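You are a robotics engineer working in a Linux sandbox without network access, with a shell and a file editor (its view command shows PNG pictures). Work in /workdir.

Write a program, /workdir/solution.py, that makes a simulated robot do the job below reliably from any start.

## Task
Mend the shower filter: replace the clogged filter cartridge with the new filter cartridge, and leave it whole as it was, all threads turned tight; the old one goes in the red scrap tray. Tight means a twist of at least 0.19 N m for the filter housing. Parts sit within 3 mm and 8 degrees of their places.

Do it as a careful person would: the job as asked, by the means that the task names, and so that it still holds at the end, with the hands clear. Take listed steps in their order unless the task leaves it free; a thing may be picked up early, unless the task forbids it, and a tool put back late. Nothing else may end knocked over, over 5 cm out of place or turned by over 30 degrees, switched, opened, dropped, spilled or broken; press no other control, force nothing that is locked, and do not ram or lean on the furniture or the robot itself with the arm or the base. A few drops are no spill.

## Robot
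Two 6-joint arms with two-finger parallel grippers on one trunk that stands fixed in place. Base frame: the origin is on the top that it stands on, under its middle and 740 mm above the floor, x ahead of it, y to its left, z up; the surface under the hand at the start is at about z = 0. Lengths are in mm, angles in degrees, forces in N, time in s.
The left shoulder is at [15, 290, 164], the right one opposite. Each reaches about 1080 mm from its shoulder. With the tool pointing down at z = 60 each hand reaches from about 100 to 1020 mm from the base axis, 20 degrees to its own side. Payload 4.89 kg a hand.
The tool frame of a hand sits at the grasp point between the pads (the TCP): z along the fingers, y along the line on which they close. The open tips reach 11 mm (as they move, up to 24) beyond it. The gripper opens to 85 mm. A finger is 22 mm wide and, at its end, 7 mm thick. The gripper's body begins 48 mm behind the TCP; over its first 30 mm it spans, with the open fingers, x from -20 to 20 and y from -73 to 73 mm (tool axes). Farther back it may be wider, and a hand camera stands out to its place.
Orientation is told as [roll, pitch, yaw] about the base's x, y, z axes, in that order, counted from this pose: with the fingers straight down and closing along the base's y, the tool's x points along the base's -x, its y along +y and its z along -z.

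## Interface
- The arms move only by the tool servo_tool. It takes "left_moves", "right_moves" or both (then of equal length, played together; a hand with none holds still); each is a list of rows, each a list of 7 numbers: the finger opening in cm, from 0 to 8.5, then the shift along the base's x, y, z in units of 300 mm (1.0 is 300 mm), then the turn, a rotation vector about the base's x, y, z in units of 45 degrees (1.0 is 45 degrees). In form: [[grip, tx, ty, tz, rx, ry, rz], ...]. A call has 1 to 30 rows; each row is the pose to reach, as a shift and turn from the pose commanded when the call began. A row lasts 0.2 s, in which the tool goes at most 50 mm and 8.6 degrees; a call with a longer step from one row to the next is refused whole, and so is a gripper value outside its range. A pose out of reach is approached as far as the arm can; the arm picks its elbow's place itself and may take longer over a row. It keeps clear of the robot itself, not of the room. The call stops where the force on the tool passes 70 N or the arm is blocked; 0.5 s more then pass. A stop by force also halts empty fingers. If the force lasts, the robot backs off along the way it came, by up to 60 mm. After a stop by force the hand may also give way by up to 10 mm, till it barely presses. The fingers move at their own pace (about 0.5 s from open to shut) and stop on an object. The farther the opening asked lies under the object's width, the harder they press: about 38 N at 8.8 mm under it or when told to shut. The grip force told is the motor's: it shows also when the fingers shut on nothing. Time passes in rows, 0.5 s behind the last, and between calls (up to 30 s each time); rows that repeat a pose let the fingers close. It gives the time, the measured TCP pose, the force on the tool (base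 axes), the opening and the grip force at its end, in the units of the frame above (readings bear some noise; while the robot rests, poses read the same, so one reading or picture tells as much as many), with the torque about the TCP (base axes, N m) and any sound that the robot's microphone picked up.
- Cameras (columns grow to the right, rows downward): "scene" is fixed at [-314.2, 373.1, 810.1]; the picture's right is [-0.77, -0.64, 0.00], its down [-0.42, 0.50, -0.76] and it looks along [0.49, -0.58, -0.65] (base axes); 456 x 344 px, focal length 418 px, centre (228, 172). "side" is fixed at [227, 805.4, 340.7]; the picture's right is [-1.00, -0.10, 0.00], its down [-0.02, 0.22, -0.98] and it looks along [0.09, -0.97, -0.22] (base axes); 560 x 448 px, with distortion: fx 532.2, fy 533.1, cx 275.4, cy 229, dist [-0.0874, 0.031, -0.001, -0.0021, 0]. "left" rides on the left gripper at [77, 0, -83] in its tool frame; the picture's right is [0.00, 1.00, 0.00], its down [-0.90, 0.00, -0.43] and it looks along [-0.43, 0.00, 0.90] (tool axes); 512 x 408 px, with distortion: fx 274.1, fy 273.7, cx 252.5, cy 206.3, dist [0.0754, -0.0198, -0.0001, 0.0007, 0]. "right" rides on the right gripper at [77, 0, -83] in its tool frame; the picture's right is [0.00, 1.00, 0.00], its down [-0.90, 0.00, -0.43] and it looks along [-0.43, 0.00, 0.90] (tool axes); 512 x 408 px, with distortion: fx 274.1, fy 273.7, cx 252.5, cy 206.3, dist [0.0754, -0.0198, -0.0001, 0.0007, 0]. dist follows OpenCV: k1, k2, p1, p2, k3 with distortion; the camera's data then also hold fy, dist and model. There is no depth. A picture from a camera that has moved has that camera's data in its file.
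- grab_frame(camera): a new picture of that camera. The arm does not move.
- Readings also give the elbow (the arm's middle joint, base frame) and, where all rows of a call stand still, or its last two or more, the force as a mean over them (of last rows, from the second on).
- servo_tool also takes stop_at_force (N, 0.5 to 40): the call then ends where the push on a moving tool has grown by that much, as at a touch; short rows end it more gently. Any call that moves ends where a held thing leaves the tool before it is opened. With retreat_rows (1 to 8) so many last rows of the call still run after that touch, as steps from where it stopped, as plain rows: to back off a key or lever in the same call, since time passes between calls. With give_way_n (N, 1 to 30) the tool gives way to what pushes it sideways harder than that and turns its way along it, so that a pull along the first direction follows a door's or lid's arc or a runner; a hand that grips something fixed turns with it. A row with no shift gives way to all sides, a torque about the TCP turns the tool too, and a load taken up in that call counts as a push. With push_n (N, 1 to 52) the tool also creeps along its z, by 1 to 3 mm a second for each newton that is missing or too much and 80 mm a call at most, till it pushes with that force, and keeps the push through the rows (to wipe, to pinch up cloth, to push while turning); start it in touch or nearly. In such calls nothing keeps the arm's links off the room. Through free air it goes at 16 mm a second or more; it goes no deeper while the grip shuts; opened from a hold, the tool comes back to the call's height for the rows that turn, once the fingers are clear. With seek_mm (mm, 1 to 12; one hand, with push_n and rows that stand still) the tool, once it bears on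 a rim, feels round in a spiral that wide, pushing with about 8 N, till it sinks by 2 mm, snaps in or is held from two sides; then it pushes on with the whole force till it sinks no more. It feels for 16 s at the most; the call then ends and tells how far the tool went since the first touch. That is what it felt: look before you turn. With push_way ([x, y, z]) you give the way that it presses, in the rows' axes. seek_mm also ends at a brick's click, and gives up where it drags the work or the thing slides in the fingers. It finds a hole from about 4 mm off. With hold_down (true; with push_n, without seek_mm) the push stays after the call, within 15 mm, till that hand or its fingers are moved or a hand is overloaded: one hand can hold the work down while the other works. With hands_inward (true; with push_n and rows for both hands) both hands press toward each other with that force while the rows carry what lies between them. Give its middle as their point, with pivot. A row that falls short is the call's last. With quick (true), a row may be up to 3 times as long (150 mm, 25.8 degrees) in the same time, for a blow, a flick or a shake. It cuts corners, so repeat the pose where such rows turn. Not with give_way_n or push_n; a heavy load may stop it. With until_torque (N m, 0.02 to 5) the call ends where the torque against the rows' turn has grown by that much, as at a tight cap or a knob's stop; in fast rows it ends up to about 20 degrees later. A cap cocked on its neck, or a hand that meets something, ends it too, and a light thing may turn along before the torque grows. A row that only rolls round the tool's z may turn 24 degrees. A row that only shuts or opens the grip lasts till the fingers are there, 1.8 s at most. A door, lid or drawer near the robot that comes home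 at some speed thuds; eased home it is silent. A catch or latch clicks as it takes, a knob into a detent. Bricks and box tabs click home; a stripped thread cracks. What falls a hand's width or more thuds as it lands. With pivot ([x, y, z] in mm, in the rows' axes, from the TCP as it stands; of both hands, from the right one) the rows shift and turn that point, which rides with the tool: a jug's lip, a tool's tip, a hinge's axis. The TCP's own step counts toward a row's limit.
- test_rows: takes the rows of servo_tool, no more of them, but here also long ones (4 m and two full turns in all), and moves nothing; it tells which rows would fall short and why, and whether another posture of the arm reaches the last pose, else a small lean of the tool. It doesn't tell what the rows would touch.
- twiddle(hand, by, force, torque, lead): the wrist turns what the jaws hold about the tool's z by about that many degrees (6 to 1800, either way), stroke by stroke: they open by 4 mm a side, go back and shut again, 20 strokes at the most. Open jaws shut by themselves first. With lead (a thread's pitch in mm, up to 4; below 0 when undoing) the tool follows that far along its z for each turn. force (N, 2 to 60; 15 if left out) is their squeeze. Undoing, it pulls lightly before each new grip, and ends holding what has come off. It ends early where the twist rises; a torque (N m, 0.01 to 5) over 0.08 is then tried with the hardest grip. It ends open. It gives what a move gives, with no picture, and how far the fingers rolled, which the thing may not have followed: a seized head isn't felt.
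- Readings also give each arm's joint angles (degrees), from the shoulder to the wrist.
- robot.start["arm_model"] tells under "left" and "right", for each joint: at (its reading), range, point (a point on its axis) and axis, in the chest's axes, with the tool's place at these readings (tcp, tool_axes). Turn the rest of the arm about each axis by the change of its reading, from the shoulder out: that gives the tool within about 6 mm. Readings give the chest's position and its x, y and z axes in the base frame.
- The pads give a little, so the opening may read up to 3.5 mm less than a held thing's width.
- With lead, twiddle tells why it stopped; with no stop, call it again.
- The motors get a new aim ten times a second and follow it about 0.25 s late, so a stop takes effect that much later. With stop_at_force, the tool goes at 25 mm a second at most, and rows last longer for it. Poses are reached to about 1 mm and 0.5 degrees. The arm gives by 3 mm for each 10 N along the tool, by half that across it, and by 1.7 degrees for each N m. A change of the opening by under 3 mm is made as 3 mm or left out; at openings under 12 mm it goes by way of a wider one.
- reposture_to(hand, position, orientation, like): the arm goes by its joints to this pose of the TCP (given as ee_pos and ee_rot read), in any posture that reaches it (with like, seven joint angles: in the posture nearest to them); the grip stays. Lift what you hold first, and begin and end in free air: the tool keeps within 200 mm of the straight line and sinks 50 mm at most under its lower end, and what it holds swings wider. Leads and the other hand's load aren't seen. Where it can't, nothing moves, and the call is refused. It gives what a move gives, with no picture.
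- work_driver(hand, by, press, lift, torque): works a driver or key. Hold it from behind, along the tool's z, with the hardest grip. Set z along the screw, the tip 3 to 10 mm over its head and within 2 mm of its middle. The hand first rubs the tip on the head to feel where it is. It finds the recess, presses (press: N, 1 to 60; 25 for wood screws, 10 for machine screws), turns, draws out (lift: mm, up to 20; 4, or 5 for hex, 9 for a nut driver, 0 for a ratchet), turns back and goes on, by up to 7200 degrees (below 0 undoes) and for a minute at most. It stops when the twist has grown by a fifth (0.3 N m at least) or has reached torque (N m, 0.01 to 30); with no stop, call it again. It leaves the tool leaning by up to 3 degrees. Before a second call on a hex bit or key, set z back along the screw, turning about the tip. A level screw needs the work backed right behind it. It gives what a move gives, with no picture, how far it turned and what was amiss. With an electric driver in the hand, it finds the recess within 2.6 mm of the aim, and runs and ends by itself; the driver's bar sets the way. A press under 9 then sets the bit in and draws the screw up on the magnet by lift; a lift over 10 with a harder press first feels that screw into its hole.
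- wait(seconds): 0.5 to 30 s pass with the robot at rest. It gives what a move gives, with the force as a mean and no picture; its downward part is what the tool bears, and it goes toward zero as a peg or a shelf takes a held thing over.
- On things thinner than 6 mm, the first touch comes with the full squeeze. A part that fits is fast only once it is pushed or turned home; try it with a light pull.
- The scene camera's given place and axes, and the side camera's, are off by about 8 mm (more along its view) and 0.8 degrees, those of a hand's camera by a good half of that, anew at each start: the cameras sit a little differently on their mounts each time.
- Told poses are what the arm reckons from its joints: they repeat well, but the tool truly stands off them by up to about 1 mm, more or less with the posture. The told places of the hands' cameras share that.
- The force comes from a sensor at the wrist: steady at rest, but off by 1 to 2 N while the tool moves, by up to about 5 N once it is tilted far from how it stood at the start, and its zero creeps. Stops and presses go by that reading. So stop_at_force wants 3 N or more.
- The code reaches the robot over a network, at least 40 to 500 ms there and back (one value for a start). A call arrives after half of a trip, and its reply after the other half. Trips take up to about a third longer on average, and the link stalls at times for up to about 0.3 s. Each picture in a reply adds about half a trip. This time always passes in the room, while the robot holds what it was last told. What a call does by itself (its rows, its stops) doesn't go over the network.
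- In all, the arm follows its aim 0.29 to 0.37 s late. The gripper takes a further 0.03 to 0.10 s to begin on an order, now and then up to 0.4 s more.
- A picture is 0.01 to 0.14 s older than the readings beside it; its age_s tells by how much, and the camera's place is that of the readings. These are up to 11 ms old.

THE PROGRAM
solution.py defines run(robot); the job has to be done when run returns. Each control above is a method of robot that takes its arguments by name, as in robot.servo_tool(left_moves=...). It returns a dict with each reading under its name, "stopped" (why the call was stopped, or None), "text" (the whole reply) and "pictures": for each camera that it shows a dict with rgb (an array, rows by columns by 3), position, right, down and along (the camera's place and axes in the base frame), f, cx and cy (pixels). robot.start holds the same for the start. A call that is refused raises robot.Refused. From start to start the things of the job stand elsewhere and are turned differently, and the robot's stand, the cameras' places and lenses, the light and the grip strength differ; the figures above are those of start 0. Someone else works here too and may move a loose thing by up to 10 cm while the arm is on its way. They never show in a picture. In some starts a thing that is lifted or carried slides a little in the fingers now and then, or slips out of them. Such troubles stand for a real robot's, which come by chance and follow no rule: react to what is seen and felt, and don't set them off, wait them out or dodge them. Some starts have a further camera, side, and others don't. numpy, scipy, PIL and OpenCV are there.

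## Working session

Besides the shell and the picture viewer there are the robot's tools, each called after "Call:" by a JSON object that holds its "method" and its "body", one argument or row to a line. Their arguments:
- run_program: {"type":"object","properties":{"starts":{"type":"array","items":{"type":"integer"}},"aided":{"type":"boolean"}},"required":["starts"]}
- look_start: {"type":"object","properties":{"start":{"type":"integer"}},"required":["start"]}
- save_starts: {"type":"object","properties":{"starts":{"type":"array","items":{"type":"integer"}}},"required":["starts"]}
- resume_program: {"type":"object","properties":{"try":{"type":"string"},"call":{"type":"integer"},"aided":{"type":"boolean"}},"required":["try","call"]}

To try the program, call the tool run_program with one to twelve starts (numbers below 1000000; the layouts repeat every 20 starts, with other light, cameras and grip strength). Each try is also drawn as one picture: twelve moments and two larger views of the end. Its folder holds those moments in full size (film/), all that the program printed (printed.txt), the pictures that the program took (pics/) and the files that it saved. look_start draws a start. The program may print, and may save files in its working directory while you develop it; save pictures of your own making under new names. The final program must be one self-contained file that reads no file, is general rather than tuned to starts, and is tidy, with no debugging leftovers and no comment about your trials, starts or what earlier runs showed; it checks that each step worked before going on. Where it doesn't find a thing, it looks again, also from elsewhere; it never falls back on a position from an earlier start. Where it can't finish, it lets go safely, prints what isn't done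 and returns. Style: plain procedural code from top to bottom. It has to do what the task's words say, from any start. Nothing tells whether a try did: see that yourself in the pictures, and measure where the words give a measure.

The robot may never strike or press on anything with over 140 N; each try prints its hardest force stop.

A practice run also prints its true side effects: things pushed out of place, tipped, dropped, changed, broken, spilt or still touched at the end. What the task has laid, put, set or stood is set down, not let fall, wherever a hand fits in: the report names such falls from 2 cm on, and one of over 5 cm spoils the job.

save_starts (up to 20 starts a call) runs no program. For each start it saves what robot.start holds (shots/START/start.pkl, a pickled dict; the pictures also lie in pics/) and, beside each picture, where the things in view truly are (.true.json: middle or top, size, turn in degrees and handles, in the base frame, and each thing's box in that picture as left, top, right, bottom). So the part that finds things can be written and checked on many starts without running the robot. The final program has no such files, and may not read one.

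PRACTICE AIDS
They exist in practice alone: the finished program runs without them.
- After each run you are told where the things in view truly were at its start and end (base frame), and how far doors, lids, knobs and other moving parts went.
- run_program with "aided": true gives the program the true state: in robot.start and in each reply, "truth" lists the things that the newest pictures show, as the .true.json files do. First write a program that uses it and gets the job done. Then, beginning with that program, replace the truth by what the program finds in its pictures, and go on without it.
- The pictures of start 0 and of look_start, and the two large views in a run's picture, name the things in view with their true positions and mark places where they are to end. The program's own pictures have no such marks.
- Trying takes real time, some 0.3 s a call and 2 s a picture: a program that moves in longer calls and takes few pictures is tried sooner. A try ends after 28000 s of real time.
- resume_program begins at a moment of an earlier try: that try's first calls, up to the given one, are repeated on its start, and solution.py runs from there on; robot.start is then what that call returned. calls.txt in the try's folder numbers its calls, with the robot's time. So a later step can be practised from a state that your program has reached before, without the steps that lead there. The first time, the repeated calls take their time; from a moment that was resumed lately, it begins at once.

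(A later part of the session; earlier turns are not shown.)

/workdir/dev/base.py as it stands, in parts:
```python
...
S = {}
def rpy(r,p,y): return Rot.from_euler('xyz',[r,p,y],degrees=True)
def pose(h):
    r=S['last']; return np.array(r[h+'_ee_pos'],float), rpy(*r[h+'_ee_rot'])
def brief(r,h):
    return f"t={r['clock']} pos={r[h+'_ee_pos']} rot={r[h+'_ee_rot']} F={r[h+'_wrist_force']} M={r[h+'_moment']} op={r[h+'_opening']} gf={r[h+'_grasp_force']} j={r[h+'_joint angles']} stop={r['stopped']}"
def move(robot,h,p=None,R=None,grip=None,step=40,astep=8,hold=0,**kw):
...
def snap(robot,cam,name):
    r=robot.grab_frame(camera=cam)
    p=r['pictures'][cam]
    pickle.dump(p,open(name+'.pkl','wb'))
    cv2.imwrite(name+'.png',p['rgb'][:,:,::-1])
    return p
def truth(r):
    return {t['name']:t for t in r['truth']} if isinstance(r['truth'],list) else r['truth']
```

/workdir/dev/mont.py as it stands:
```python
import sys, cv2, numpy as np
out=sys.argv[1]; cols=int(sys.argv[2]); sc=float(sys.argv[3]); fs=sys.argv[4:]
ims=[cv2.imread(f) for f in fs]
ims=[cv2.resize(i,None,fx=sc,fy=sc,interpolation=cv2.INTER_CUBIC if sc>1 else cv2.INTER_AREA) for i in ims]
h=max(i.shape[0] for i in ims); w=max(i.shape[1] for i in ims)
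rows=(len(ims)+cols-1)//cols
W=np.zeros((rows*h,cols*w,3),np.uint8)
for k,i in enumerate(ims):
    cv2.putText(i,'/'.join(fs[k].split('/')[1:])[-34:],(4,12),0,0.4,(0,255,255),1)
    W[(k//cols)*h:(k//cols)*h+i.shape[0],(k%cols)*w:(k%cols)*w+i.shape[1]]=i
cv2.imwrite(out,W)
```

View /workdir/pics/m.png

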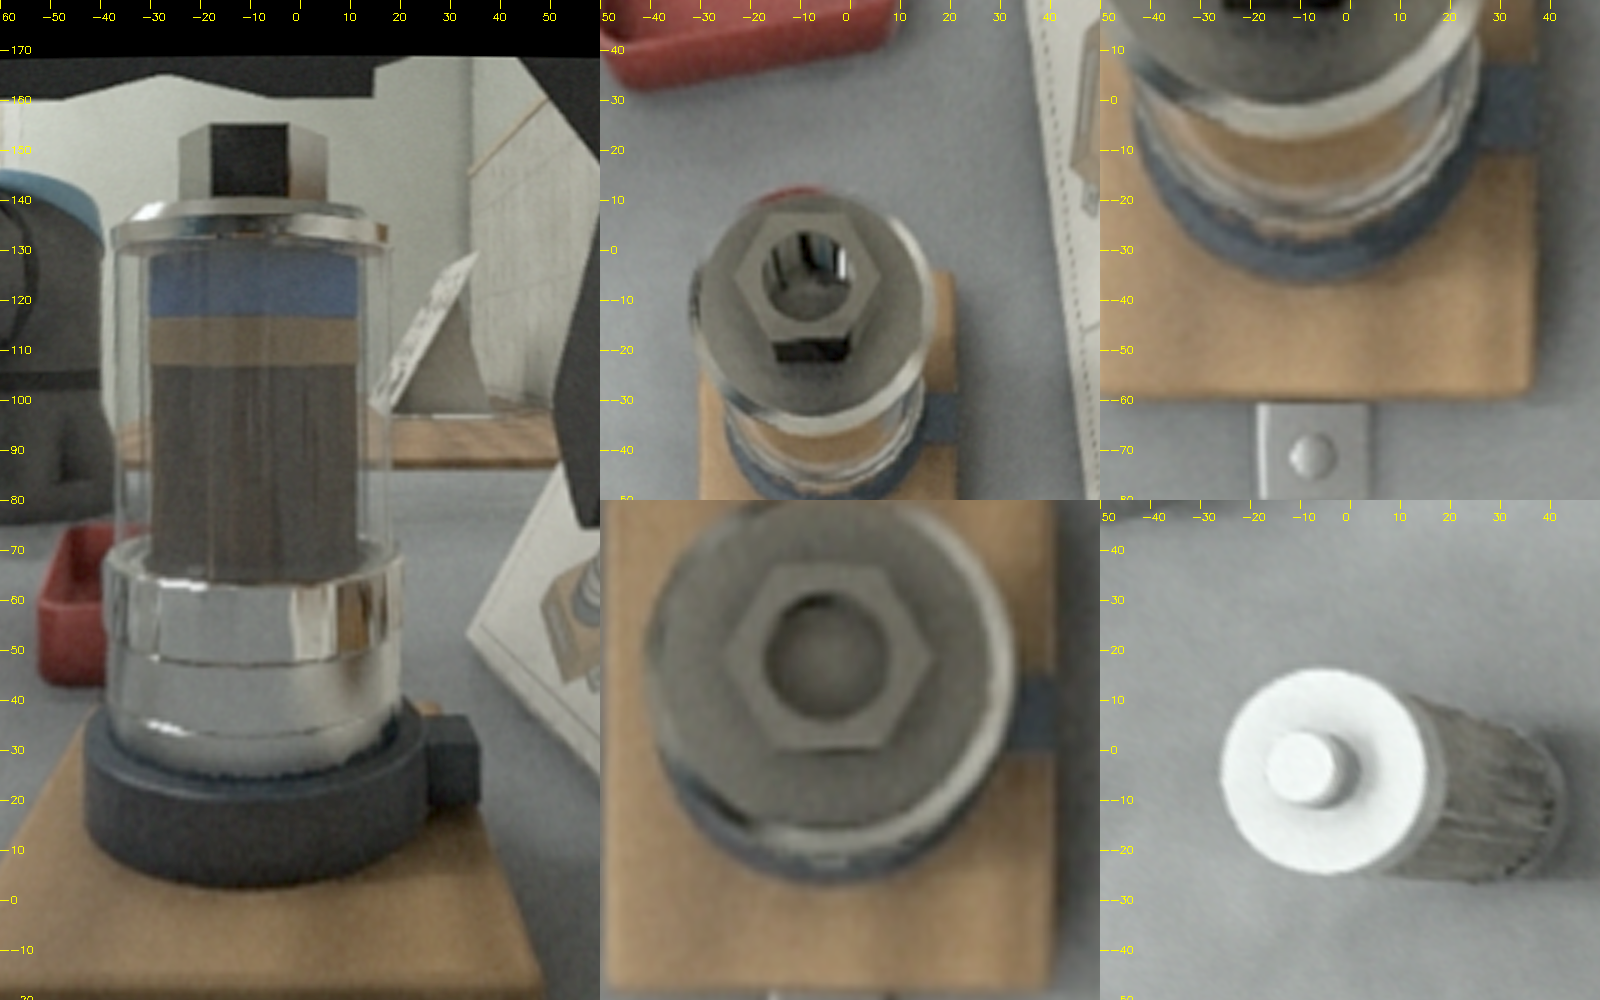

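Call:
{"method": "run_program", "body": {
  "starts": [0],
  "aided": true
}}

```text
start 0: the program ran to its end; ended at 192 s after 26 calls; force stops 0; side effects: none; picture: runs/003_start0/film.png
truly, at the start (base frame, mm): new filter cartridge middle [103.0, -122.0, 40.0], turned 71.0 degrees; strainer cap middle [255.0, -80.0, 128.0], turned -90.0 degrees; filter housing middle [255.0, -80.0, 110.0], turned -90.0 degrees; clogged filter cartridge middle [255.0, -80.0, 90.0], turned -90.0 degrees; scrap top [215.0, 130.0, 4.0], turned -80.0 degrees; leaflet middle [447.0, -98.0, 133.0], turned -83.0 degrees; red scrap tray middle [215.0, 130.0, 15.0], turned -80.0 degrees
truly, at the end (base frame, mm): new filter cartridge middle [103.0, -122.0, 40.0], turned 71.0 degrees; strainer cap middle [255.0, -80.0, 128.0], turned -90.0 degrees; filter housing middle [255.0, -80.0, 119.0], turned -88.0 degrees; clogged filter cartridge middle [255.0, -80.0, 90.0], turned -90.0 degrees; scrap top [215.0, 130.0, 4.0], turned -80.0 degrees; leaflet middle [447.0, -98.0, 133.0], turned -83.0 degrees; red scrap tray middle [215.0, 130.0, 15.0], turned -80.0 degrees
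2]
right_elbow: [3.0, -458.9, 583.0]
chest position: [0.1, 0.1, 163.9]
chest axes: [[1.0, 0.0, 0.0], [0.0, 1.0, 0.0], [0.0, 0.0, 1.0]]
fingers rolled: -180.0
strokes: 3
    new filter cartridge [103.0, -122.0, 40.0] 71.0 0 [0.0, 80.0]
    strainer cap [255.0, -80.0, 128.0] -90.0 0 [122.0, 135.0]
    filter housing [255.0, -80.0, 116.0] -88.0 0 [68.0, 164.0]
    clogged filter cartridge [255.0, -80.0, 90.0] -90.0 0 [50.0, 130.0]
clock: 159.3
left_ee_pos: [550.3, 107.7, 304.7]
left_ee_rot: [0.0, 0.0, 0.0]
left_wrist_force: [-0.2, 0.4, -0.2]
left_mean force: [-0.02, 0.36, -0.24]
left_moment: [-0.04, -0.02, 0.01]
left_opening: 85.2
left_grasp_force: 0.1
left_joint angles: [19.2, 10.2, 0.0, 85.0, 95.3, 90.0, 19.2]
left_elbow: [128.9, 388.9, 581.9]
right_ee_pos: [255.1, -79.8, 148.5]
right_ee_rot: [0.6, 0.1, -179.6]
right_wrist_force: [0.3, 1.0, 0.4]
right_mean force: [0.28, 0.7, 0.32]
right_moment: [-0.15, 0.04, -0.02]
right_opening: 69.6
right_grasp_force: 0.1
right_joint angles: [40.5, -9.7, 0.0, 129.0, 119.0, 90.5, -139.9]
right_elbow: [1.1, -461.0, 582.9]
chest position: [0.1, 0.1, 163.9]
chest axes: [[1.0, 0.0, 0.0], [0.0, 1.0, 0.0], [0.0, 0.0, 1.0]]
fingers rolled: -180.0
strokes: 3
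    new filter cartridge [103.0, -122.0, 40.0] 71.0 0 [0.0, 80.0]
    strainer cap [255.0, -80.0, 128.0] -90.0 0 [122.0, 135.0]
    filter housing [255.0, -80.0, 118.0] 92.0 0 [70.0, 166.0]
    clogged filter cartridge [255.0, -80.0, 90.0] -90.0 0 [50.0, 130.0]
clock: 190.8
left_ee_pos: [550.3, 107.7, 304.7]
left_ee_rot: [0.0, 0.0, 0.0]
left_wrist_force: [-0.1, 0.3, -0.3]
left_mean force: [0.02, 0.31, -0.28]
left_moment: [-0.03, -0.01, 0.0]
left_opening: 85.2
left_grasp_force: 0.1
left_joint angles: [19.2, 10.2, 0.0, 85.0, 95.3, 90.0, 19.2]
left_elbow: [128.9, 388.9, 581.9]
right_ee_pos: [254.3, -80.0, 151.2]
right_ee_rot: [0.0, 0.4, -179.4]
right_wrist_force: [0.4, 0.4, 0.5]
right_mean force: [0.54, 0.44, 0.47]
right_moment: [-0.07, 0.08, -0.02]
right_opening: 69.6
right_grasp_force: 0.0
right_joint angles: [40.4, -10.3, 0.0, 129.2, 119.2, 90.2, -140.2]
right_elbow: [-2.0, -463.9, 582.1]
chest position: [0.1, 0.1, 163.9]
chest axes: [[1.0, 0.0, 0.0], [0.0, 1.0, 0.0], [0.0, 0.0, 1.0]]
fingers rolled: -180.0
strokes: 3
    new filter cartridge [103.0, -122.0, 40.0] 71.0 0 [0.0, 80.0]
    strainer cap [255.0, -80.0, 128.0] -90.0 0 [122.0, 135.0]
    filter housing [255.0, -80.0, 119.0] -88.0 0 [71.0, 167.0]
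    clogged filter cartridge [255.0, -80.0, 90.0] -90.0 0 [50.0, 130.0]
```

```bash
cd /workdir; grep -v -E "^(left_|chest|right_elbow)" runs/003_start0/printed.txt | grep -v -E "cartridge|strainer" | cut -c1-220 | head -70;  python3 dev/mont.py pics/m2.png 3 1.0 runs/003_start0/{a0,a1,b0}.png
```

```text
move right t=1.5 pos=[600.6, -511.6, 400.5] rot=[-0.1, -0.2, 0.0] F=[0.2, -0.3, -0.1] M=[0.05, 0.04, -0.03] op=85.2 gf=0.0 j=[-23.8, 5.8, 0.0, 76.1, 82.1, 90.0, -23.8] stop=None
move right t=5.4 pos=[254.5, -79.5, 399.4] rot=[-0.2, -0.2, 0.0] F=[0.6, 0.4, 0.8] M=[-0.04, 0.07, -0.01] op=85.2 gf=0.1 j=[40.4, -16.0, 0.0, 95.9, 79.9, 90.2, 40.5] stop=None
move right t=7.4 pos=[255.0, -80.0, 200.3] rot=[-0.1, 0.0, 0.0] F=[-0.2, 0.7, 0.1] M=[-0.1, -0.04, -0.02] op=85.2 gf=0.0 j=[40.2, -13.5, 0.0, 123.6, 110.0, 90.0, 40.2] stop=None
move right t=9.6 pos=[254.9, -80.4, 137.7] rot=[0.3, 0.4, 0.0] F=[0.4, 0.6, 0.9] M=[-0.08, 0.06, -0.01] op=85.2 gf=0.1 j=[39.8, -9.1, 0.0, 130.4, 121.2, 89.5, 39.8] stop=None
move right t=12.6 pos=[254.8, -80.1, 138.5] rot=[0.3, 0.4, 0.0] F=[0.4, 2.9, 2.6] M=[-0.06, 0.03, -0.01] op=55.6 gf=17.3 j=[39.8, -9.1, 0.0, 130.3, 121.2, 89.5, 39.8] stop=None
move right t=15.4 pos=[255.8, -80.8, 137.2] rot=[0.3, 0.4, 0.0] F=[0.0, 0.1, 0.6] M=[-0.03, -0.01, 0.01] op=70.0 gf=0.1 j=[39.7, -9.1, 0.0, 130.5, 121.3, 89.5, 39.7] stop=None
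clock: 35.3
right_ee_pos: [255.0, -79.8, 139.8]
right_ee_rot: [0.4, 0.1, -179.6]
right_wrist_force: [0.3, 0.1, 0.1]
right_mean force: [0.28, 0.25, 0.06]
right_moment: [-0.02, 0.04, -0.03]
right_opening: 69.6
right_grasp_force: 0.1
right_joint angles: [40.4, -9.0, 0.0, 130.0, 120.8, 90.3, -140.0]
fingers rolled: -180.0
strokes: 3
    filter housing [255.0, -80.0, 112.0] 91.0 0 [64.0, 160.0]
clock: 66.2
right_ee_pos: [254.5, -79.8, 141.9]
right_ee_rot: [-0.2, 0.4, -179.5]
right_wrist_force: [0.5, -0.4, 0.4]
right_mean force: [0.35, -0.32, 0.17]
right_moment: [0.05, 0.07, -0.01]
right_opening: 69.6
right_grasp_force: 0.1
right_joint angles: [40.3, -9.6, 0.0, 130.3, 121.1, 90.1, -140.2]
fingers rolled: -180.0
strokes: 3
    filter housing [255.0, -80.0, 113.0] -88.0 0 [65.0, 161.0]
clock: 97.1
right_ee_pos: [255.4, -80.1, 144.4]
right_ee_rot: [-0.5, -0.1, -179.7]
right_wrist_force: [0.1, 0.3, 0.0]
right_mean force: [0.27, 0.34, -0.14]
right_moment: [-0.08, 0.0, -0.03]
right_opening: 69.6
right_grasp_force: 0.1
right_joint angles: [39.9, -9.8, 0.0, 129.9, 120.4, 89.6, -140.4]
fingers rolled: -180.0
strokes: 3
    filter housing [255.0, -80.0, 115.0] 91.0 0 [67.0, 163.0]
clock: 128.3
right_ee_pos: [255.2, -79.9, 146.6]
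right_ee_rot: [0.5, -0.6, -179.6]
right_wrist_force: [0.3, 0.3, 0.2]
right_mean force: [0.45, 0.25, 0.19]
right_moment: [-0.05, 0.04, -0.03]
right_opening: 69.6
right_grasp_force: 0.1
right_joint angles: [40.2, -9.3, 0.0, 128.9, 118.8, 90.0, -140.2]
fingers rolled: -180.0
strokes: 3
    filter housing [255.0, -80.0, 116.0] -88.0 0 [68.0, 164.0]
clock: 159.3
right_ee_pos: [255.1, -79.8, 148.5]
right_ee_rot: [0.6, 0.1, -179.6]
right_wrist_force: [0.3, 1.0, 0.4]
right_mean force: [0.28, 0.7, 0.32]
right_moment: [-0.15, 0.04, -0.02]
right_opening: 69.6
right_grasp_force: 0.1
right_joint angles: [40.5, -9.7, 0.0, 129.0, 119.0, 90.5, -139.9]
fingers rolled: -180.0
strokes: 3
    filter housing [255.0, -80.0, 118.0] 92.0 0 [70.0, 166.0]
clock: 190.8
right_ee_pos: [254.3, -80.0, 151.2]
right_ee_rot: [0.0, 0.4, -179.4]
right_wrist_force: [0.4, 0.4, 0.5]
```

View /workdir/pics/m2.png

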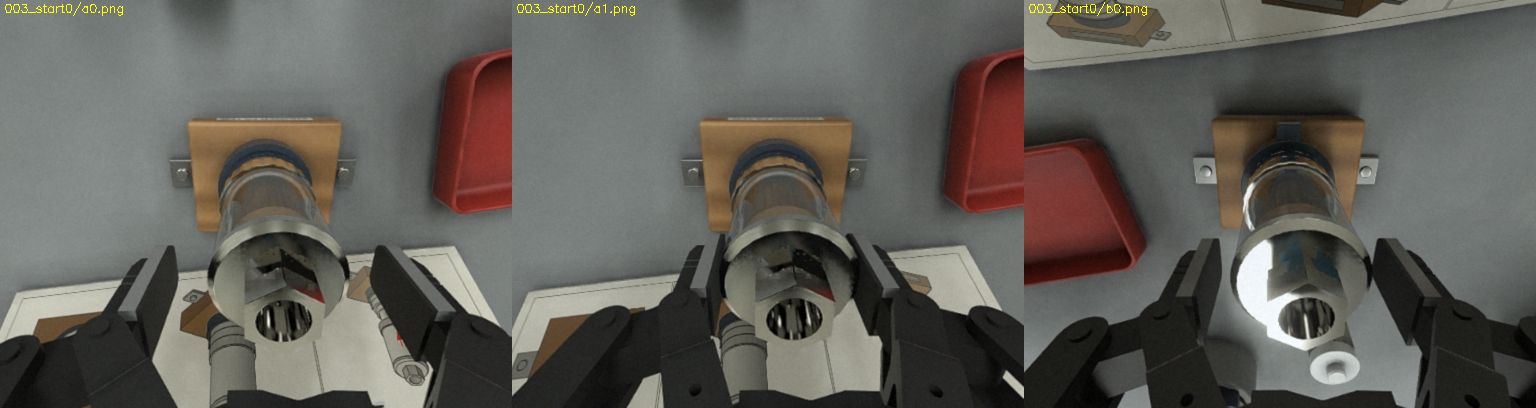

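```bash
cd /workdir; cat >> dev/base.py <<'EOF'
def show(robot,cam='side'):
    r=robot.grab_frame(camera=cam)
    print('    ',' | '.join(f"{t['name'][:9]} {t['centre']} y{t['yaw']} t{t['tilt']}" for t in r['truth'] if t['name'] in('strainer cap','filter housing','clogged filter cartridge','new filter cartridge')))
def raw(robot,h,rows,**kw):
    r=robot.servo_tool(**{h+'_moves':[[float(x) for x in q] for q in rows]},**kw); S['last']=r
    print('raw',h,brief(r,h))
    extra=[l for l in r['text'].split('\n') if not l.startswith(('left_','right_','chest','clock','left j','right j'))]
    if extra: print('     ',extra)
    return r
def turn(robot,h,deg,dz,step=20,**kw):
    n=int(np.ceil(abs(deg)/step)); g=S.get(h,85)/10
    return raw(robot,h,[[g,0,0,dz*(i+1)/n/300,0,0,deg*(i+1)/n/45] for i in range(n)],**kw)
def grip(robot,h,g,n=1):
    S[h]=g
    return raw(robot,h,[[g/10,0,0,0,0,0,0]]*n)
EOF
cat dev/base.py > solution.py; cat >> solution.py <<'EOF'
def run(robot):
    S['last']=robot.start
    T=truth(robot.start); x,y,_=T['filter housing']['centre']
    h='right'
    p,_=pose(h)
    move(robot,h,[p[0],p[1],400])
    move(robot,h,[x,y,400])
    move(robot,h,[x,y,200],rpy(0,0,0))
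    for i in range(3): raw(robot,h,[[8.5,0,0,0,0,0,0]])
    for i in range(3): raw(robot,h,[[8.5,0,0,-5/300,0,0,0]])
    for i in range(3): raw(robot,h,[[8.5,0.5/300,0,0,0,0,0]])
    for i in range(3): move(robot,h,[x,y,185],rpy(0,0,0))
    turn(robot,h,-100,0)
    move(robot,h,[x,y,138],rpy(0,0,-100),step=20,hold=2)
    for k in range(7):
        grip(robot,h,44)
        turn(robot,h,240,2.0)
        show(robot)
        p,_=pose(h)
        r=move(robot,h,p+[0,0,6],step=2,stop_at_force=6)
        if not r['stopped']: break
        move(robot,h,p)
        grip(robot,h,70)
        turn(robot,h,-240,0)
    show(robot)
    snap(robot,h,'a0')
    p,_=pose(h)
    r=move(robot,h,p+[0,0,80],step=10,stop_at_force=10)
    show(robot)
    snap(robot,h,'a1')
    r=robot.wait(seconds=1); print(r['text'])
EOF
```

```text
(no output)
```

Call:
{"method": "run_program", "body": {
  "starts": [0],
  "aided": true
}}

```text
start 0: the program ran to its end; ended at 95 s after 55 calls; force stops 0; side effects: sf bowl is still touched; picture: runs/004_start0/film.png
truly, at the start (base frame, mm): new filter cartridge middle [103.0, -122.0, 40.0], turned 71.0 degrees; strainer cap middle [255.0, -80.0, 128.0], turned -90.0 degrees; filter housing middle [255.0, -80.0, 110.0], turned -90.0 degrees; clogged filter cartridge middle [255.0, -80.0, 90.0], turned -90.0 degrees; scrap top [215.0, 130.0, 4.0], turned -80.0 degrees; leaflet middle [447.0, -98.0, 133.0], turned -83.0 degrees; red scrap tray middle [215.0, 130.0, 15.0], turned -80.0 degrees
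truly, at the end (base frame, mm): new filter cartridge middle [103.0, -122.0, 40.0], turned 71.0 degrees; strainer cap middle [255.0, -80.0, 128.0], turned -90.0 degrees; filter housing middle [254.0, -80.0, 206.0], turned 30.0 degrees; clogged filter cartridge middle [255.0, -80.0, 90.0], turned -90.0 degrees; scrap top [215.0, 130.0, 4.0], turned -80.0 degrees; leaflet middle [447.0, -98.0, 133.0], turned -83.0 degrees; red scrap tray middle [215.0, 130.0, 15.0], turned -80.0 degrees
5] rot=[0.1, 0.0, 140.0] F=[0.1, 0.6, 0.2] M=[-0.1, 0.0, -0.04] op=54.8 gf=36.3 j=[40.1, -9.8, 0.0, 129.3, 119.4, 90.0, -99.9] stop=None
raw right t=75.6 pos=[255.3, -80.0, 147.4] rot=[0.1, -0.1, 140.0] F=[0.1, 0.1, 0.4] M=[-0.03, 0.02, -0.03] op=70.0 gf=0.1 j=[40.1, -9.8, 0.0, 129.3, 119.4, 90.0, -99.9] stop=None
raw right t=79.1 pos=[255.4, -80.0, 147.2] rot=[-0.1, -0.2, -100.1] F=[0.2, -0.1, 0.2] M=[0.0, 0.04, -0.03] op=70.0 gf=0.0 j=[40.2, -9.7, 0.0, 129.2, 119.3, 90.1, 140.2] stop=None
raw right t=80.5 pos=[255.3, -80.0, 147.6] rot=[-0.1, -0.2, -99.9] F=[0.4, -0.3, 0.5] M=[0.03, 0.06, -0.03] op=55.6 gf=38.1 j=[40.2, -9.7, 0.0, 129.2, 119.3, 90.1, 140.2] stop=None
raw right t=84.0 pos=[255.1, -79.8, 149.4] rot=[0.0, -0.2, 140.1] F=[0.8, 0.5, -0.6] M=[-0.06, 0.08, -0.02] op=55.6 gf=37.7 j=[40.1, -10.0, 0.0, 129.2, 119.1, 89.8, -100.0] stop=None
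     new filte [103.0, -122.0, 40.0] y71.0 t0 | strainer  [255.0, -80.0, 128.0] y-90.0 t0 | filter ho [255.0, -80.0, 120.0] y30.0 t0 | clogged f [255.0, -80.0, 90.0] y-90.0 t0
move right t=86.2 pos=[255.0, -80.1, 155.4] rot=[0.0, -0.2, 140.1] F=[0.0, 0.1, -1.1] M=[-0.03, 0.0, -0.04] op=55.6 gf=37.3 j=[40.1, -10.5, 0.0, 128.6, 118.0, 89.8, -100.0] stop=None
     new filte [103.0, -122.0, 40.0] y71.0 t0 | strainer  [255.0, -80.0, 128.0] y-90.0 t0 | filter ho [255.0, -80.0, 126.0] y30.0 t0 | clogged f [255.0, -80.0, 90.0] y-90.0 t0
move right t=91.5 pos=[254.8, -80.0, 235.3] rot=[0.0, -0.2, 140.1] F=[0.2, 0.6, -1.3] M=[-0.11, 0.03, -0.03] op=55.6 gf=37.9 j=[40.1, -15.2, 0.0, 119.5, 104.2, 89.8, -100.0] stop=None
     new filte [103.0, -122.0, 40.0] y71.0 t0 | strainer  [255.0, -80.0, 128.0] y-90.0 t0 | filter ho [254.0, -80.0, 206.0] y30.0 t0 | clogged f [255.0, -80.0, 90.0] y-90.0 t0
clock: 94.5
left_ee_pos: [550.3, 107.7, 304.7]
left_ee_rot: [0.0, 0.0, 0.0]
left_wrist_force: [-0.4, 0.2, -0.4]
left_mean force: [-0.24, 0.26, -0.31]
left_moment: [-0.03, -0.06, 0.01]
left_opening: 85.2
left_grasp_force: 0.2
left_joint angles: [19.2, 10.2, 0.0, 85.0, 95.3, 90.0, 19.2]
left_elbow: [128.9, 388.9, 581.9]
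right_ee_pos: [254.8, -80.0, 235.1]
right_ee_rot: [0.0, -0.2, 140.1]
right_wrist_force: [-0.2, 0.4, -1.0]
right_mean force: [-0.13, 0.5, -1.19]
right_moment: [-0.09, -0.02, -0.03]
right_opening: 55.6
right_grasp_force: 37.9
right_joint angles: [40.1, -15.2, 0.0, 119.5, 104.2, 89.8, -100.0]
right_elbow: [-29.9, -487.1, 573.9]
chest position: [0.1, 0.1, 163.9]
chest axes: [[1.0, 0.0, 0.0], [0.0, 1.0, 0.0], [0.0, 0.0, 1.0]]
```

```bash
cd /workdir; d=$(ls -d runs/* | tail -1); sed 's/ j=\[[^]]*\]//' $d/printed.txt | cut -c1-230 | head -80
```

```text
move right t=1.5 pos=[600.6, -511.6, 399.9] rot=[-0.1, -0.1, 0.0] F=[0.0, -0.4, -0.1] M=[0.07, 0.0, -0.04] op=85.2 gf=0.2 stop=None
move right t=5.4 pos=[254.1, -79.8, 399.6] rot=[-0.2, -0.2, 0.0] F=[0.6, 0.3, 0.8] M=[-0.04, 0.07, -0.01] op=85.2 gf=0.1 stop=None
move right t=7.4 pos=[255.6, -79.7, 200.9] rot=[-0.1, 0.0, 0.0] F=[-0.1, 0.8, 0.2] M=[-0.11, -0.01, -0.02] op=85.2 gf=0.0 stop=None
raw right t=8.6 pos=[255.6, -79.9, 200.3] rot=[0.0, -0.1, 0.0] F=[0.2, 0.6, -0.1] M=[-0.11, 0.03, -0.03] op=85.2 gf=0.0 stop=None
raw right t=9.9 pos=[255.6, -79.9, 200.3] rot=[0.0, -0.1, 0.0] F=[0.3, 0.6, 0.1] M=[-0.1, 0.05, -0.02] op=85.2 gf=0.1 stop=None
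raw right t=11.1 pos=[255.6, -79.9, 200.3] rot=[0.0, -0.1, 0.0] F=[0.1, 0.5, 0.0] M=[-0.08, 0.02, -0.03] op=85.2 gf=0.0 stop=None
raw right t=12.3 pos=[255.9, -79.8, 195.6] rot=[0.0, 0.0, 0.0] F=[0.2, 0.6, 0.9] M=[-0.1, 0.02, 0.0] op=85.2 gf=0.0 stop=None
raw right t=13.6 pos=[255.9, -79.7, 190.4] rot=[0.0, 0.0, 0.0] F=[0.2, 0.0, 0.4] M=[-0.02, 0.03, 0.0] op=85.2 gf=0.0 stop=None
raw right t=14.8 pos=[255.9, -79.7, 185.1] rot=[0.0, 0.0, 0.0] F=[0.8, 0.1, 0.3] M=[-0.02, 0.11, -0.01] op=85.2 gf=0.1 stop=None
raw right t=16.0 pos=[255.9, -79.7, 185.2] rot=[0.0, -0.1, 0.0] F=[0.6, 0.1, -0.2] M=[-0.03, 0.09, -0.01] op=85.2 gf=0.0 stop=None
raw right t=17.2 pos=[256.4, -80.5, 185.2] rot=[0.0, 0.0, 0.0] F=[0.6, 0.3, 0.1] M=[-0.05, 0.08, -0.01] op=85.2 gf=0.0 stop=None
raw right t=18.5 pos=[257.4, -79.8, 185.3] rot=[0.0, -0.1, 0.0] F=[0.5, 0.1, 0.1] M=[-0.02, 0.06, -0.01] op=85.2 gf=0.1 stop=None
move right t=19.7 pos=[255.1, -80.2, 185.0] rot=[0.4, 0.3, 0.0] F=[0.2, 0.2, 0.1] M=[-0.03, 0.02, 0.0] op=85.2 gf=0.1 stop=None
move right t=20.9 pos=[255.1, -80.2, 184.9] rot=[0.0, -0.1, 0.0] F=[0.4, -0.2, -0.5] M=[0.03, 0.04, 0.0] op=85.2 gf=0.0 stop=None
move right t=22.2 pos=[255.0, -80.2, 184.9] rot=[0.0, -0.1, 0.0] F=[0.4, 0.2, -0.5] M=[-0.02, 0.05, 0.01] op=85.2 gf=0.0 stop=None
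raw right t=24.3 pos=[254.7, -79.8, 184.9] rot=[-0.3, 0.1, -100.1] F=[0.5, 0.3, 0.0] M=[-0.05, 0.07, -0.01] op=85.2 gf=0.0 stop=None
move right t=26.4 pos=[255.0, -79.6, 138.5] rot=[0.3, 0.0, -100.1] F=[-0.1, -0.3, 0.9] M=[0.03, -0.01, 0.0] op=85.2 gf=0.0 stop=None
raw right t=28.0 pos=[255.0, -79.5, 139.3] rot=[0.4, 0.0, -100.1] F=[1.3, -0.1, 2.7] M=[-0.06, -0.04, -0.01] op=54.8 gf=35.7 stop=None
raw right t=31.4 pos=[255.6, -80.1, 141.2] rot=[0.4, 0.0, 140.0] F=[-0.2, 0.2, 3.7] M=[-0.03, -0.03, -0.06] op=54.8 gf=35.3 stop=None
     new filte [103.0, -122.0, 40.0] y71.0 t0 | strainer  [255.0, -80.0, 128.0] y-90.0 t0 | filter ho [255.0, -80.0, 112.0] y150.0 t0 | clogged f [255.0, -80.0, 90.0] y-90.0 t0
move right t=33.6 pos=[255.6, -80.1, 141.2] rot=[0.3, 0.0, 140.0] F=[0.1, 0.6, -0.4] M=[-0.1, 0.0, -0.03] op=54.8 gf=35.2 stop=stopped in row 3 (right hand): the force on the tool changed by as much as was asked; the commanded pos
move right t=34.8 pos=[255.6, -80.1, 141.2] rot=[0.3, 0.0, 140.0] F=[-0.2, 0.5, 0.4] M=[-0.04, -0.03, -0.04] op=54.8 gf=35.8 stop=None
raw right t=36.3 pos=[255.6, -80.1, 141.1] rot=[0.3, 0.0, 140.0] F=[-0.3, 0.0, 0.5] M=[-0.01, -0.05, -0.01] op=70.0 gf=0.0 stop=None
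raw right t=39.7 pos=[255.5, -80.2, 140.9] rot=[-0.2, 0.0, -99.8] F=[0.1, 0.0, 0.8] M=[-0.01, 0.02, -0.03] op=70.0 gf=0.1 stop=None
raw right t=41.1 pos=[255.3, -80.1, 141.2] rot=[-0.2, 0.0, -99.7] F=[-0.3, 0.4, 1.1] M=[-0.07, -0.04, -0.03] op=55.6 gf=37.7 stop=None
raw right t=44.5 pos=[255.5, -79.8, 143.2] rot=[-0.2, 0.0, 139.9] F=[-0.4, -0.9, 0.9] M=[0.19, -0.11, -0.07] op=55.6 gf=37.6 stop=None
     new filte [103.0, -122.0, 40.0] y71.0 t0 | strainer  [255.0, -80.0, 128.0] y-90.0 t0 | filter ho [255.0, -80.0, 114.0] y30.0 t0 | clogged f [255.0, -80.0, 90.0] y-90.0 t0
move right t=46.6 pos=[255.5, -79.9, 143.2] rot=[-0.2, 0.0, 140.0] F=[-0.6, -0.8, 0.5] M=[0.01, 0.01, -0.03] op=55.6 gf=38.1 stop=stopped in row 3 (right hand): the force on the tool changed by as much as was asked; the commanded 
move right t=47.8 pos=[255.5, -79.9, 143.2] rot=[-0.2, 0.0, 140.0] F=[0.5, 0.1, 0.4] M=[-0.04, 0.06, -0.04] op=55.6 gf=37.6 stop=None
raw right t=49.3 pos=[255.6, -79.8, 143.2] rot=[0.3, -0.1, 140.0] F=[0.5, 0.4, -0.1] M=[-0.05, 0.07, -0.02] op=70.4 gf=0.1 stop=None
raw right t=52.7 pos=[255.6, -79.9, 143.0] rot=[0.1, -0.2, -100.1] F=[0.0, 0.2, 0.4] M=[-0.05, 0.0, -0.04] op=70.4 gf=0.0 stop=None
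raw right t=54.5 pos=[255.5, -79.9, 143.4] rot=[0.1, -0.2, -100.0] F=[-0.3, -0.3, 1.7] M=[-0.02, 0.02, -0.02] op=55.2 gf=37.3 stop=None
raw right t=58.0 pos=[255.3, -80.0, 145.3] rot=[0.1, -0.2, 139.9] F=[0.7, 0.5, 0.8] M=[-0.11, 0.13, -0.05] op=55.2 gf=37.1 stop=None
     new filte [103.0, -122.0, 40.0] y71.0 t0 | strainer  [255.0, -80.0, 128.0] y-90.0 t0 | filter ho [255.0, -80.0, 116.0] y-90.0 t0 | clogged f [255.0, -80.0, 90.0] y-90.0 t0
move right t=60.0 pos=[255.3, -80.0, 145.3] rot=[0.1, -0.2, 140.0] F=[1.0, 0.5, -1.2] M=[-0.12, 0.16, 0.03] op=55.2 gf=37.0 stop=stopped in row 3 (right hand): the force on the tool changed by as much as was asked; the commanded p
move right t=61.2 pos=[255.3, -80.0, 145.3] rot=[0.1, -0.2, 140.0] F=[0.6, 0.6, -0.3] M=[-0.08, 0.07, 0.01] op=55.2 gf=37.3 stop=None
raw right t=62.6 pos=[255.3, -80.0, 145.3] rot=[0.1, -0.2, 140.0] F=[0.7, 0.5, -0.2] M=[-0.08, 0.11, -0.01] op=70.0 gf=0.1 stop=None
raw right t=66.1 pos=[255.5, -80.1, 145.1] rot=[0.3, 0.0, -100.0] F=[-0.2, 0.5, 0.0] M=[-0.09, -0.02, -0.02] op=70.0 gf=0.0 stop=None
raw right t=67.5 pos=[255.3, -80.0, 145.5] rot=[0.2, -0.1, -99.9] F=[-0.1, 0.1, 0.7] M=[-0.05, 0.02, -0.03] op=54.8 gf=36.8 stop=None
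raw right t=71.0 pos=[255.3, -80.0, 147.5] rot=[0.1, 0.0, 139.9] F=[0.3, 0.7, 0.6] M=[-0.07, 0.02, -0.07] op=54.8 gf=36.6 stop=None
     new filte [103.0, -122.0, 40.0] y71.0 t0 | strainer  [255.0, -80.0, 128.0] y-90.0 t0 | filter ho [255.0, -80.0, 118.0] y150.0 t0 | clogged f [255.0, -80.0, 90.0] y-90.0 t0
move right t=73.0 pos=[255.3, -80.0, 147.5] rot=[0.1, -0.1, 140.0] F=[0.2, 0.2, -1.0] M=[-0.05, 0.02, -0.02] op=54.8 gf=36.5 stop=stopped in row 3 (right hand): the force on the tool changed by as much as was asked; the commanded 
move right t=74.2 pos=[255.3, -80.0, 147.5] rot=[0.1, 0.0, 140.0] F=[0.1, 0.6, 0.2] M=[-0.1, 0.0, -0.04] op=54.8 gf=36.3 stop=None
raw right t=75.6 pos=[255.3, -80.0, 147.4] rot=[0.1, -0.1, 140.0] F=[0.1, 0.1, 0.4] M=[-0.03, 0.02, -0.03] op=70.0 gf=0.1 stop=None
raw right t=79.1 pos=[255.4, -80.0, 147.2] rot=[-0.1, -0.2, -100.1] F=[0.2, -0.1, 0.2] M=[0.0, 0.04, -0.03] op=70.0 gf=0.0 stop=None
raw right t=80.5 pos=[255.3, -80.0, 147.6] rot=[-0.1, -0.2, -99.9] F=[0.4, -0.3, 0.5] M=[0.03, 0.06, -0.03] op=55.6 gf=38.1 stop=None
raw right t=84.0 pos=[255.1, -79.8, 149.4] rot=[0.0, -0.2, 140.1] F=[0.8, 0.5, -0.6] M=[-0.06, 0.08, -0.02] op=55.6 gf=37.7 stop=None
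     new filte [103.0, -122.0, 40.0] y71.0 t0 | strainer  [255.0, -80.0, 128.0] y-90.0 t0 | filter ho [255.0, -80.0, 120.0] y30.0 t0 | clogged f [255.0, -80.0, 90.0] y-90.0 t0
move right t=86.2 pos=[255.0, -80.1, 155.4] rot=[0.0, -0.2, 140.1] F=[0.0, 0.1, -1.1] M=[-0.03, 0.0, -0.04] op=55.6 gf=37.3 stop=None
     new filte [103.0, -122.0, 40.0] y71.0 t0 | strainer  [255.0, -80.0, 128.0] y-90.0 t0 | filter ho [255.0, -80.0, 126.0] y30.0 t0 | clogged f [255.0, -80.0, 90.0] y-90.0 t0
move right t=91.5 pos=[254.8, -80.0, 235.3] rot=[0.0, -0.2, 140.1] F=[0.2, 0.6, -1.3] M=[-0.11, 0.03, -0.03] op=55.6 gf=37.9 stop=None
     new filte [103.0, -122.0, 40.0] y71.0 t0 | strainer  [255.0, -80.0, 128.0] y-90.0 t0 | filter ho [254.0, -80.0, 206.0] y30.0 t0 | clogged f [255.0, -80.0, 90.0] y-90.0 t0
clock: 94.5
left_ee_pos: [550.3, 107.7, 304.7]
left_ee_rot: [0.0, 0.0, 0.0]
left_wrist_force: [-0.4, 0.2, -0.4]
left_mean force: [-0.24, 0.26, -0.31]
left_moment: [-0.03, -0.06, 0.01]
left_opening: 85.2
left_grasp_force: 0.2
left_joint angles: [19.2, 10.2, 0.0, 85.0, 95.3, 90.0, 19.2]
left_elbow: [128.9, 388.9, 581.9]
right_ee_pos: [254.8, -80.0, 235.1]
right_ee_rot: [0.0, -0.2, 140.1]
right_wrist_force: [-0.2, 0.4, -1.0]
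right_mean force: [-0.13, 0.5, -1.19]
right_moment: [-0.09, -0.02, -0.03]
right_opening: 55.6
right_grasp_force: 37.9
right_joint angles: [40.1, -15.2, 0.0, 119.5, 104.2, 89.8, -100.0]
right_elbow: [-29.9, -487.1, 573.9]
chest position: [0.1, 0.1, 163.9]
chest axes: [[1.0, 0.0, 0.0], [0.0, 1.0, 0.0], [0.0, 0.0, 1.0]]
```

```bash
cd /workdir; cat dev/base.py > solution.py; cat >> solution.py <<'EOF'
def run(robot):
    S['last']=robot.start
    h='right'; S[h]=44
    x,y=255,-80
    move(robot,h,[250,-230,240],rpy(0,0,90))
    move(robot,h,[250,-230,90])
    move(robot,h,[250,-230,70],step=2,stop_at_force=4)
    show(robot)
    grip(robot,h,85)
    move(robot,h,[250,-230,180]); snap(robot,h,'a0')
    move(robot,h,[x,y,220],rpy(0,0,90)); snap(robot,h,'a1')
    move(robot,h,[x,y,146],rpy(0,0,90),step=20,hold=2,grip=60); snap(robot,h,'a2')
    grip(robot,h,34); snap(robot,h,'a3')
    for i in range(6):
        raw(robot,h,[[3.4,0,0,2/300,0,0,0]]*3); show(robot)
    move(robot,h,[x,y,200]); show(robot); snap(robot,h,'a4')
    move(robot,h,[300,-170,200])
    move(robot,h,[300,-170,40])
    move(robot,h,[300,-170,15],step=2,stop_at_force=4); show(robot)
    grip(robot,h,70)
    move(robot,h,[300,-170,100]); snap(robot,h,'a5')
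    move(robot,h,[300,-170,220])
    move(robot,h,[x,y,220],rpy(0,0,90)); snap(robot,h,'a6')
    move(robot,h,[x,y,125],rpy(0,0,90),step=20,hold=2,grip=60)
    grip(robot,h,32); snap(robot,h,'a7')
    for i in range(6):
        raw(robot,h,[[3.2,0,0,2/300,0,0,0]]*3); show(robot)
    move(robot,h,[x,y,230]); show(robot); snap(robot,h,'a8')
    move(robot,h,[215,130,230]); snap(robot,h,'a9')
    move(robot,h,[215,130,95])
    move(robot,h,[215,130,70],step=2,stop_at_force=4); show(robot)
    grip(robot,h,70)
    move(robot,h,[215,130,230]); snap(robot,h,'b0')
    move(robot,h,[x,y,220],rpy(0,0,90)); snap(robot,h,'b1')
    move(robot,h,[x,y+40,130],rpy(0,0,90)); snap(robot,h,'b2')
    move(robot,h,[x,y-30,120],rpy(0,-30,90)); snap(robot,h,'b3')
    move(robot,h,[x,y,220],rpy(0,0,90))
EOF
```

```text
(no output)
```

Call:
{"method": "resume_program", "body": {
  "try": "004_start0",
  "call": 55,
  "aided": true
}}

```text
start 0: the program ran to its end; ended at 185 s after 71 calls; force stops 0; side effects: none; picture: runs/005_start0/film.png
truly, at the start (base frame, mm): new filter cartridge middle [103.0, -122.0, 40.0], turned 71.0 degrees; strainer cap middle [255.0, -80.0, 128.0], turned -90.0 degrees; filter housing middle [255.0, -80.0, 110.0], turned -90.0 degrees; clogged filter cartridge middle [255.0, -80.0, 90.0], turned -90.0 degrees; scrap top [215.0, 130.0, 4.0], turned -80.0 degrees; leaflet middle [447.0, -98.0, 133.0], turned -83.0 degrees; red scrap tray middle [215.0, 130.0, 15.0], turned -80.0 degrees
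truly, at the end (base frame, mm): new filter cartridge middle [103.0, -122.0, 40.0], turned 71.0 degrees; strainer cap middle [300.0, -170.0, 6.0], turned -90.0 degrees; filter housing middle [250.0, -230.0, 48.0], turned -21.0 degrees; clogged filter cartridge middle [215.0, 130.0, 44.0], turned -90.0 degrees; scrap top [215.0, 130.0, 4.0], turned -80.0 degrees; leaflet middle [447.0, -98.0, 133.0], turned -83.0 degrees; red scrap tray middle [215.0, 130.0, 15.0], turned -80.0 degrees
e
     new filte [103.0, -122.0, 40.0] y71.0 t0 | strainer  [300.0, -170.0, 6.0] y-90.0 t0 | filter ho [250.0, -230.0, 48.0] y-21.0 t0 | clogged f [255.0, -80.0, 101.0] y-90.0 t0
move right t=162.5 pos=[254.7, -80.1, 230.9] rot=[-0.1, -0.2, 89.8] F=[0.4, 0.9, -0.7] M=[-0.14, 0.05, -0.03] op=41.6 gf=33.3 j=[40.1, -15.2, 0.0, 120.2, 105.2, 89.9, -49.7] stop=None
     new filte [103.0, -122.0, 40.0] y71.0 t0 | strainer  [300.0, -170.0, 6.0] y-90.0 t0 | filter ho [250.0, -230.0, 48.0] y-21.0 t0 | clogged f [255.0, -80.0, 195.0] y-90.0 t0
move right t=166.1 pos=[215.3, 129.9, 229.5] rot=[-0.1, -0.2, 89.8] F=[0.0, 0.4, -0.8] M=[-0.07, 0.0, -0.03] op=41.6 gf=32.8 j=[60.6, 10.6, 0.0, 95.8, 106.6, 89.9, -29.2] stop=None
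move right t=168.4 pos=[215.2, 129.8, 95.3] rot=[-0.1, -0.2, 89.8] F=[0.0, 0.5, -0.4] M=[-0.07, 0.0, 0.0] op=41.6 gf=32.8 j=[60.7, 18.7, 0.0, 107.2, 126.1, 90.0, -29.1] stop=None
move right t=171.4 pos=[215.8, 130.3, 79.7] rot=[-0.1, -0.3, 89.8] F=[-0.4, 0.2, 0.7] M=[-0.02, -0.08, -0.01] op=41.6 gf=32.9 j=[60.6, 20.1, 0.0, 108.0, 128.4, 90.0, -29.2] stop=stopped in row 10 (right hand): the force on the tool changed by as much as was asked; the commanded pose now lies on the row's line, as far along as the tool got
     new filte [103.0, -122.0, 40.0] y71.0 t0 | strainer  [300.0, -170.0, 6.0] y-90.0 t0 | filter ho [250.0, -230.0, 48.0] y-21.0 t0 | clogged f [215.0, 130.0, 44.0] y-90.0 t0
raw right t=173.3 pos=[215.8, 130.3, 79.7] rot=[-0.1, -0.3, 89.8] F=[-0.1, 0.1, 0.7] M=[-0.03, -0.01, -0.01] op=70.8 gf=0.1 j=[60.6, 20.1, 0.0, 108.0, 128.4, 90.0, -29.2] stop=None
move right t=175.2 pos=[215.0, 129.1, 230.3] rot=[0.1, -0.2, 89.8] F=[0.0, 0.3, 0.2] M=[-0.07, 0.0, -0.03] op=70.8 gf=0.1 j=[60.6, 10.5, 0.0, 95.7, 106.3, 89.8, -29.2] stop=None
move right t=178.3 pos=[254.2, -79.2, 219.5] rot=[0.1, -0.1, 90.0] F=[0.4, 0.7, 1.2] M=[-0.12, 0.05, -0.02] op=70.8 gf=0.1 j=[40.2, -14.6, 0.0, 121.5, 106.9, 89.8, -49.8] stop=None
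move right t=180.5 pos=[255.3, -40.1, 130.4] rot=[-0.1, 0.1, 90.3] F=[0.6, 0.2, 0.2] M=[-0.04, 0.08, -0.01] op=70.4 gf=0.0 j=[44.6, -2.9, 0.0, 126.3, 123.4, 90.1, -45.7] stop=None
move right t=182.9 pos=[254.7, -109.7, 119.9] rot=[0.0, -30.0, 90.0] F=[0.1, 0.3, 1.0] M=[-0.15, 0.03, -0.03] op=70.8 gf=0.0 j=[14.6, -24.4, 0.0, 151.5, 135.4, 61.0, -73.3] stop=None
move right t=185.3 pos=[255.3, -80.2, 220.1] rot=[-0.1, -0.2, 89.7] F=[0.0, 0.5, 0.3] M=[-0.1, 0.0, -0.02] op=70.8 gf=0.1 j=[40.1, -14.7, 0.0, 121.5, 107.0, 90.0, -49.6] stop=None
```

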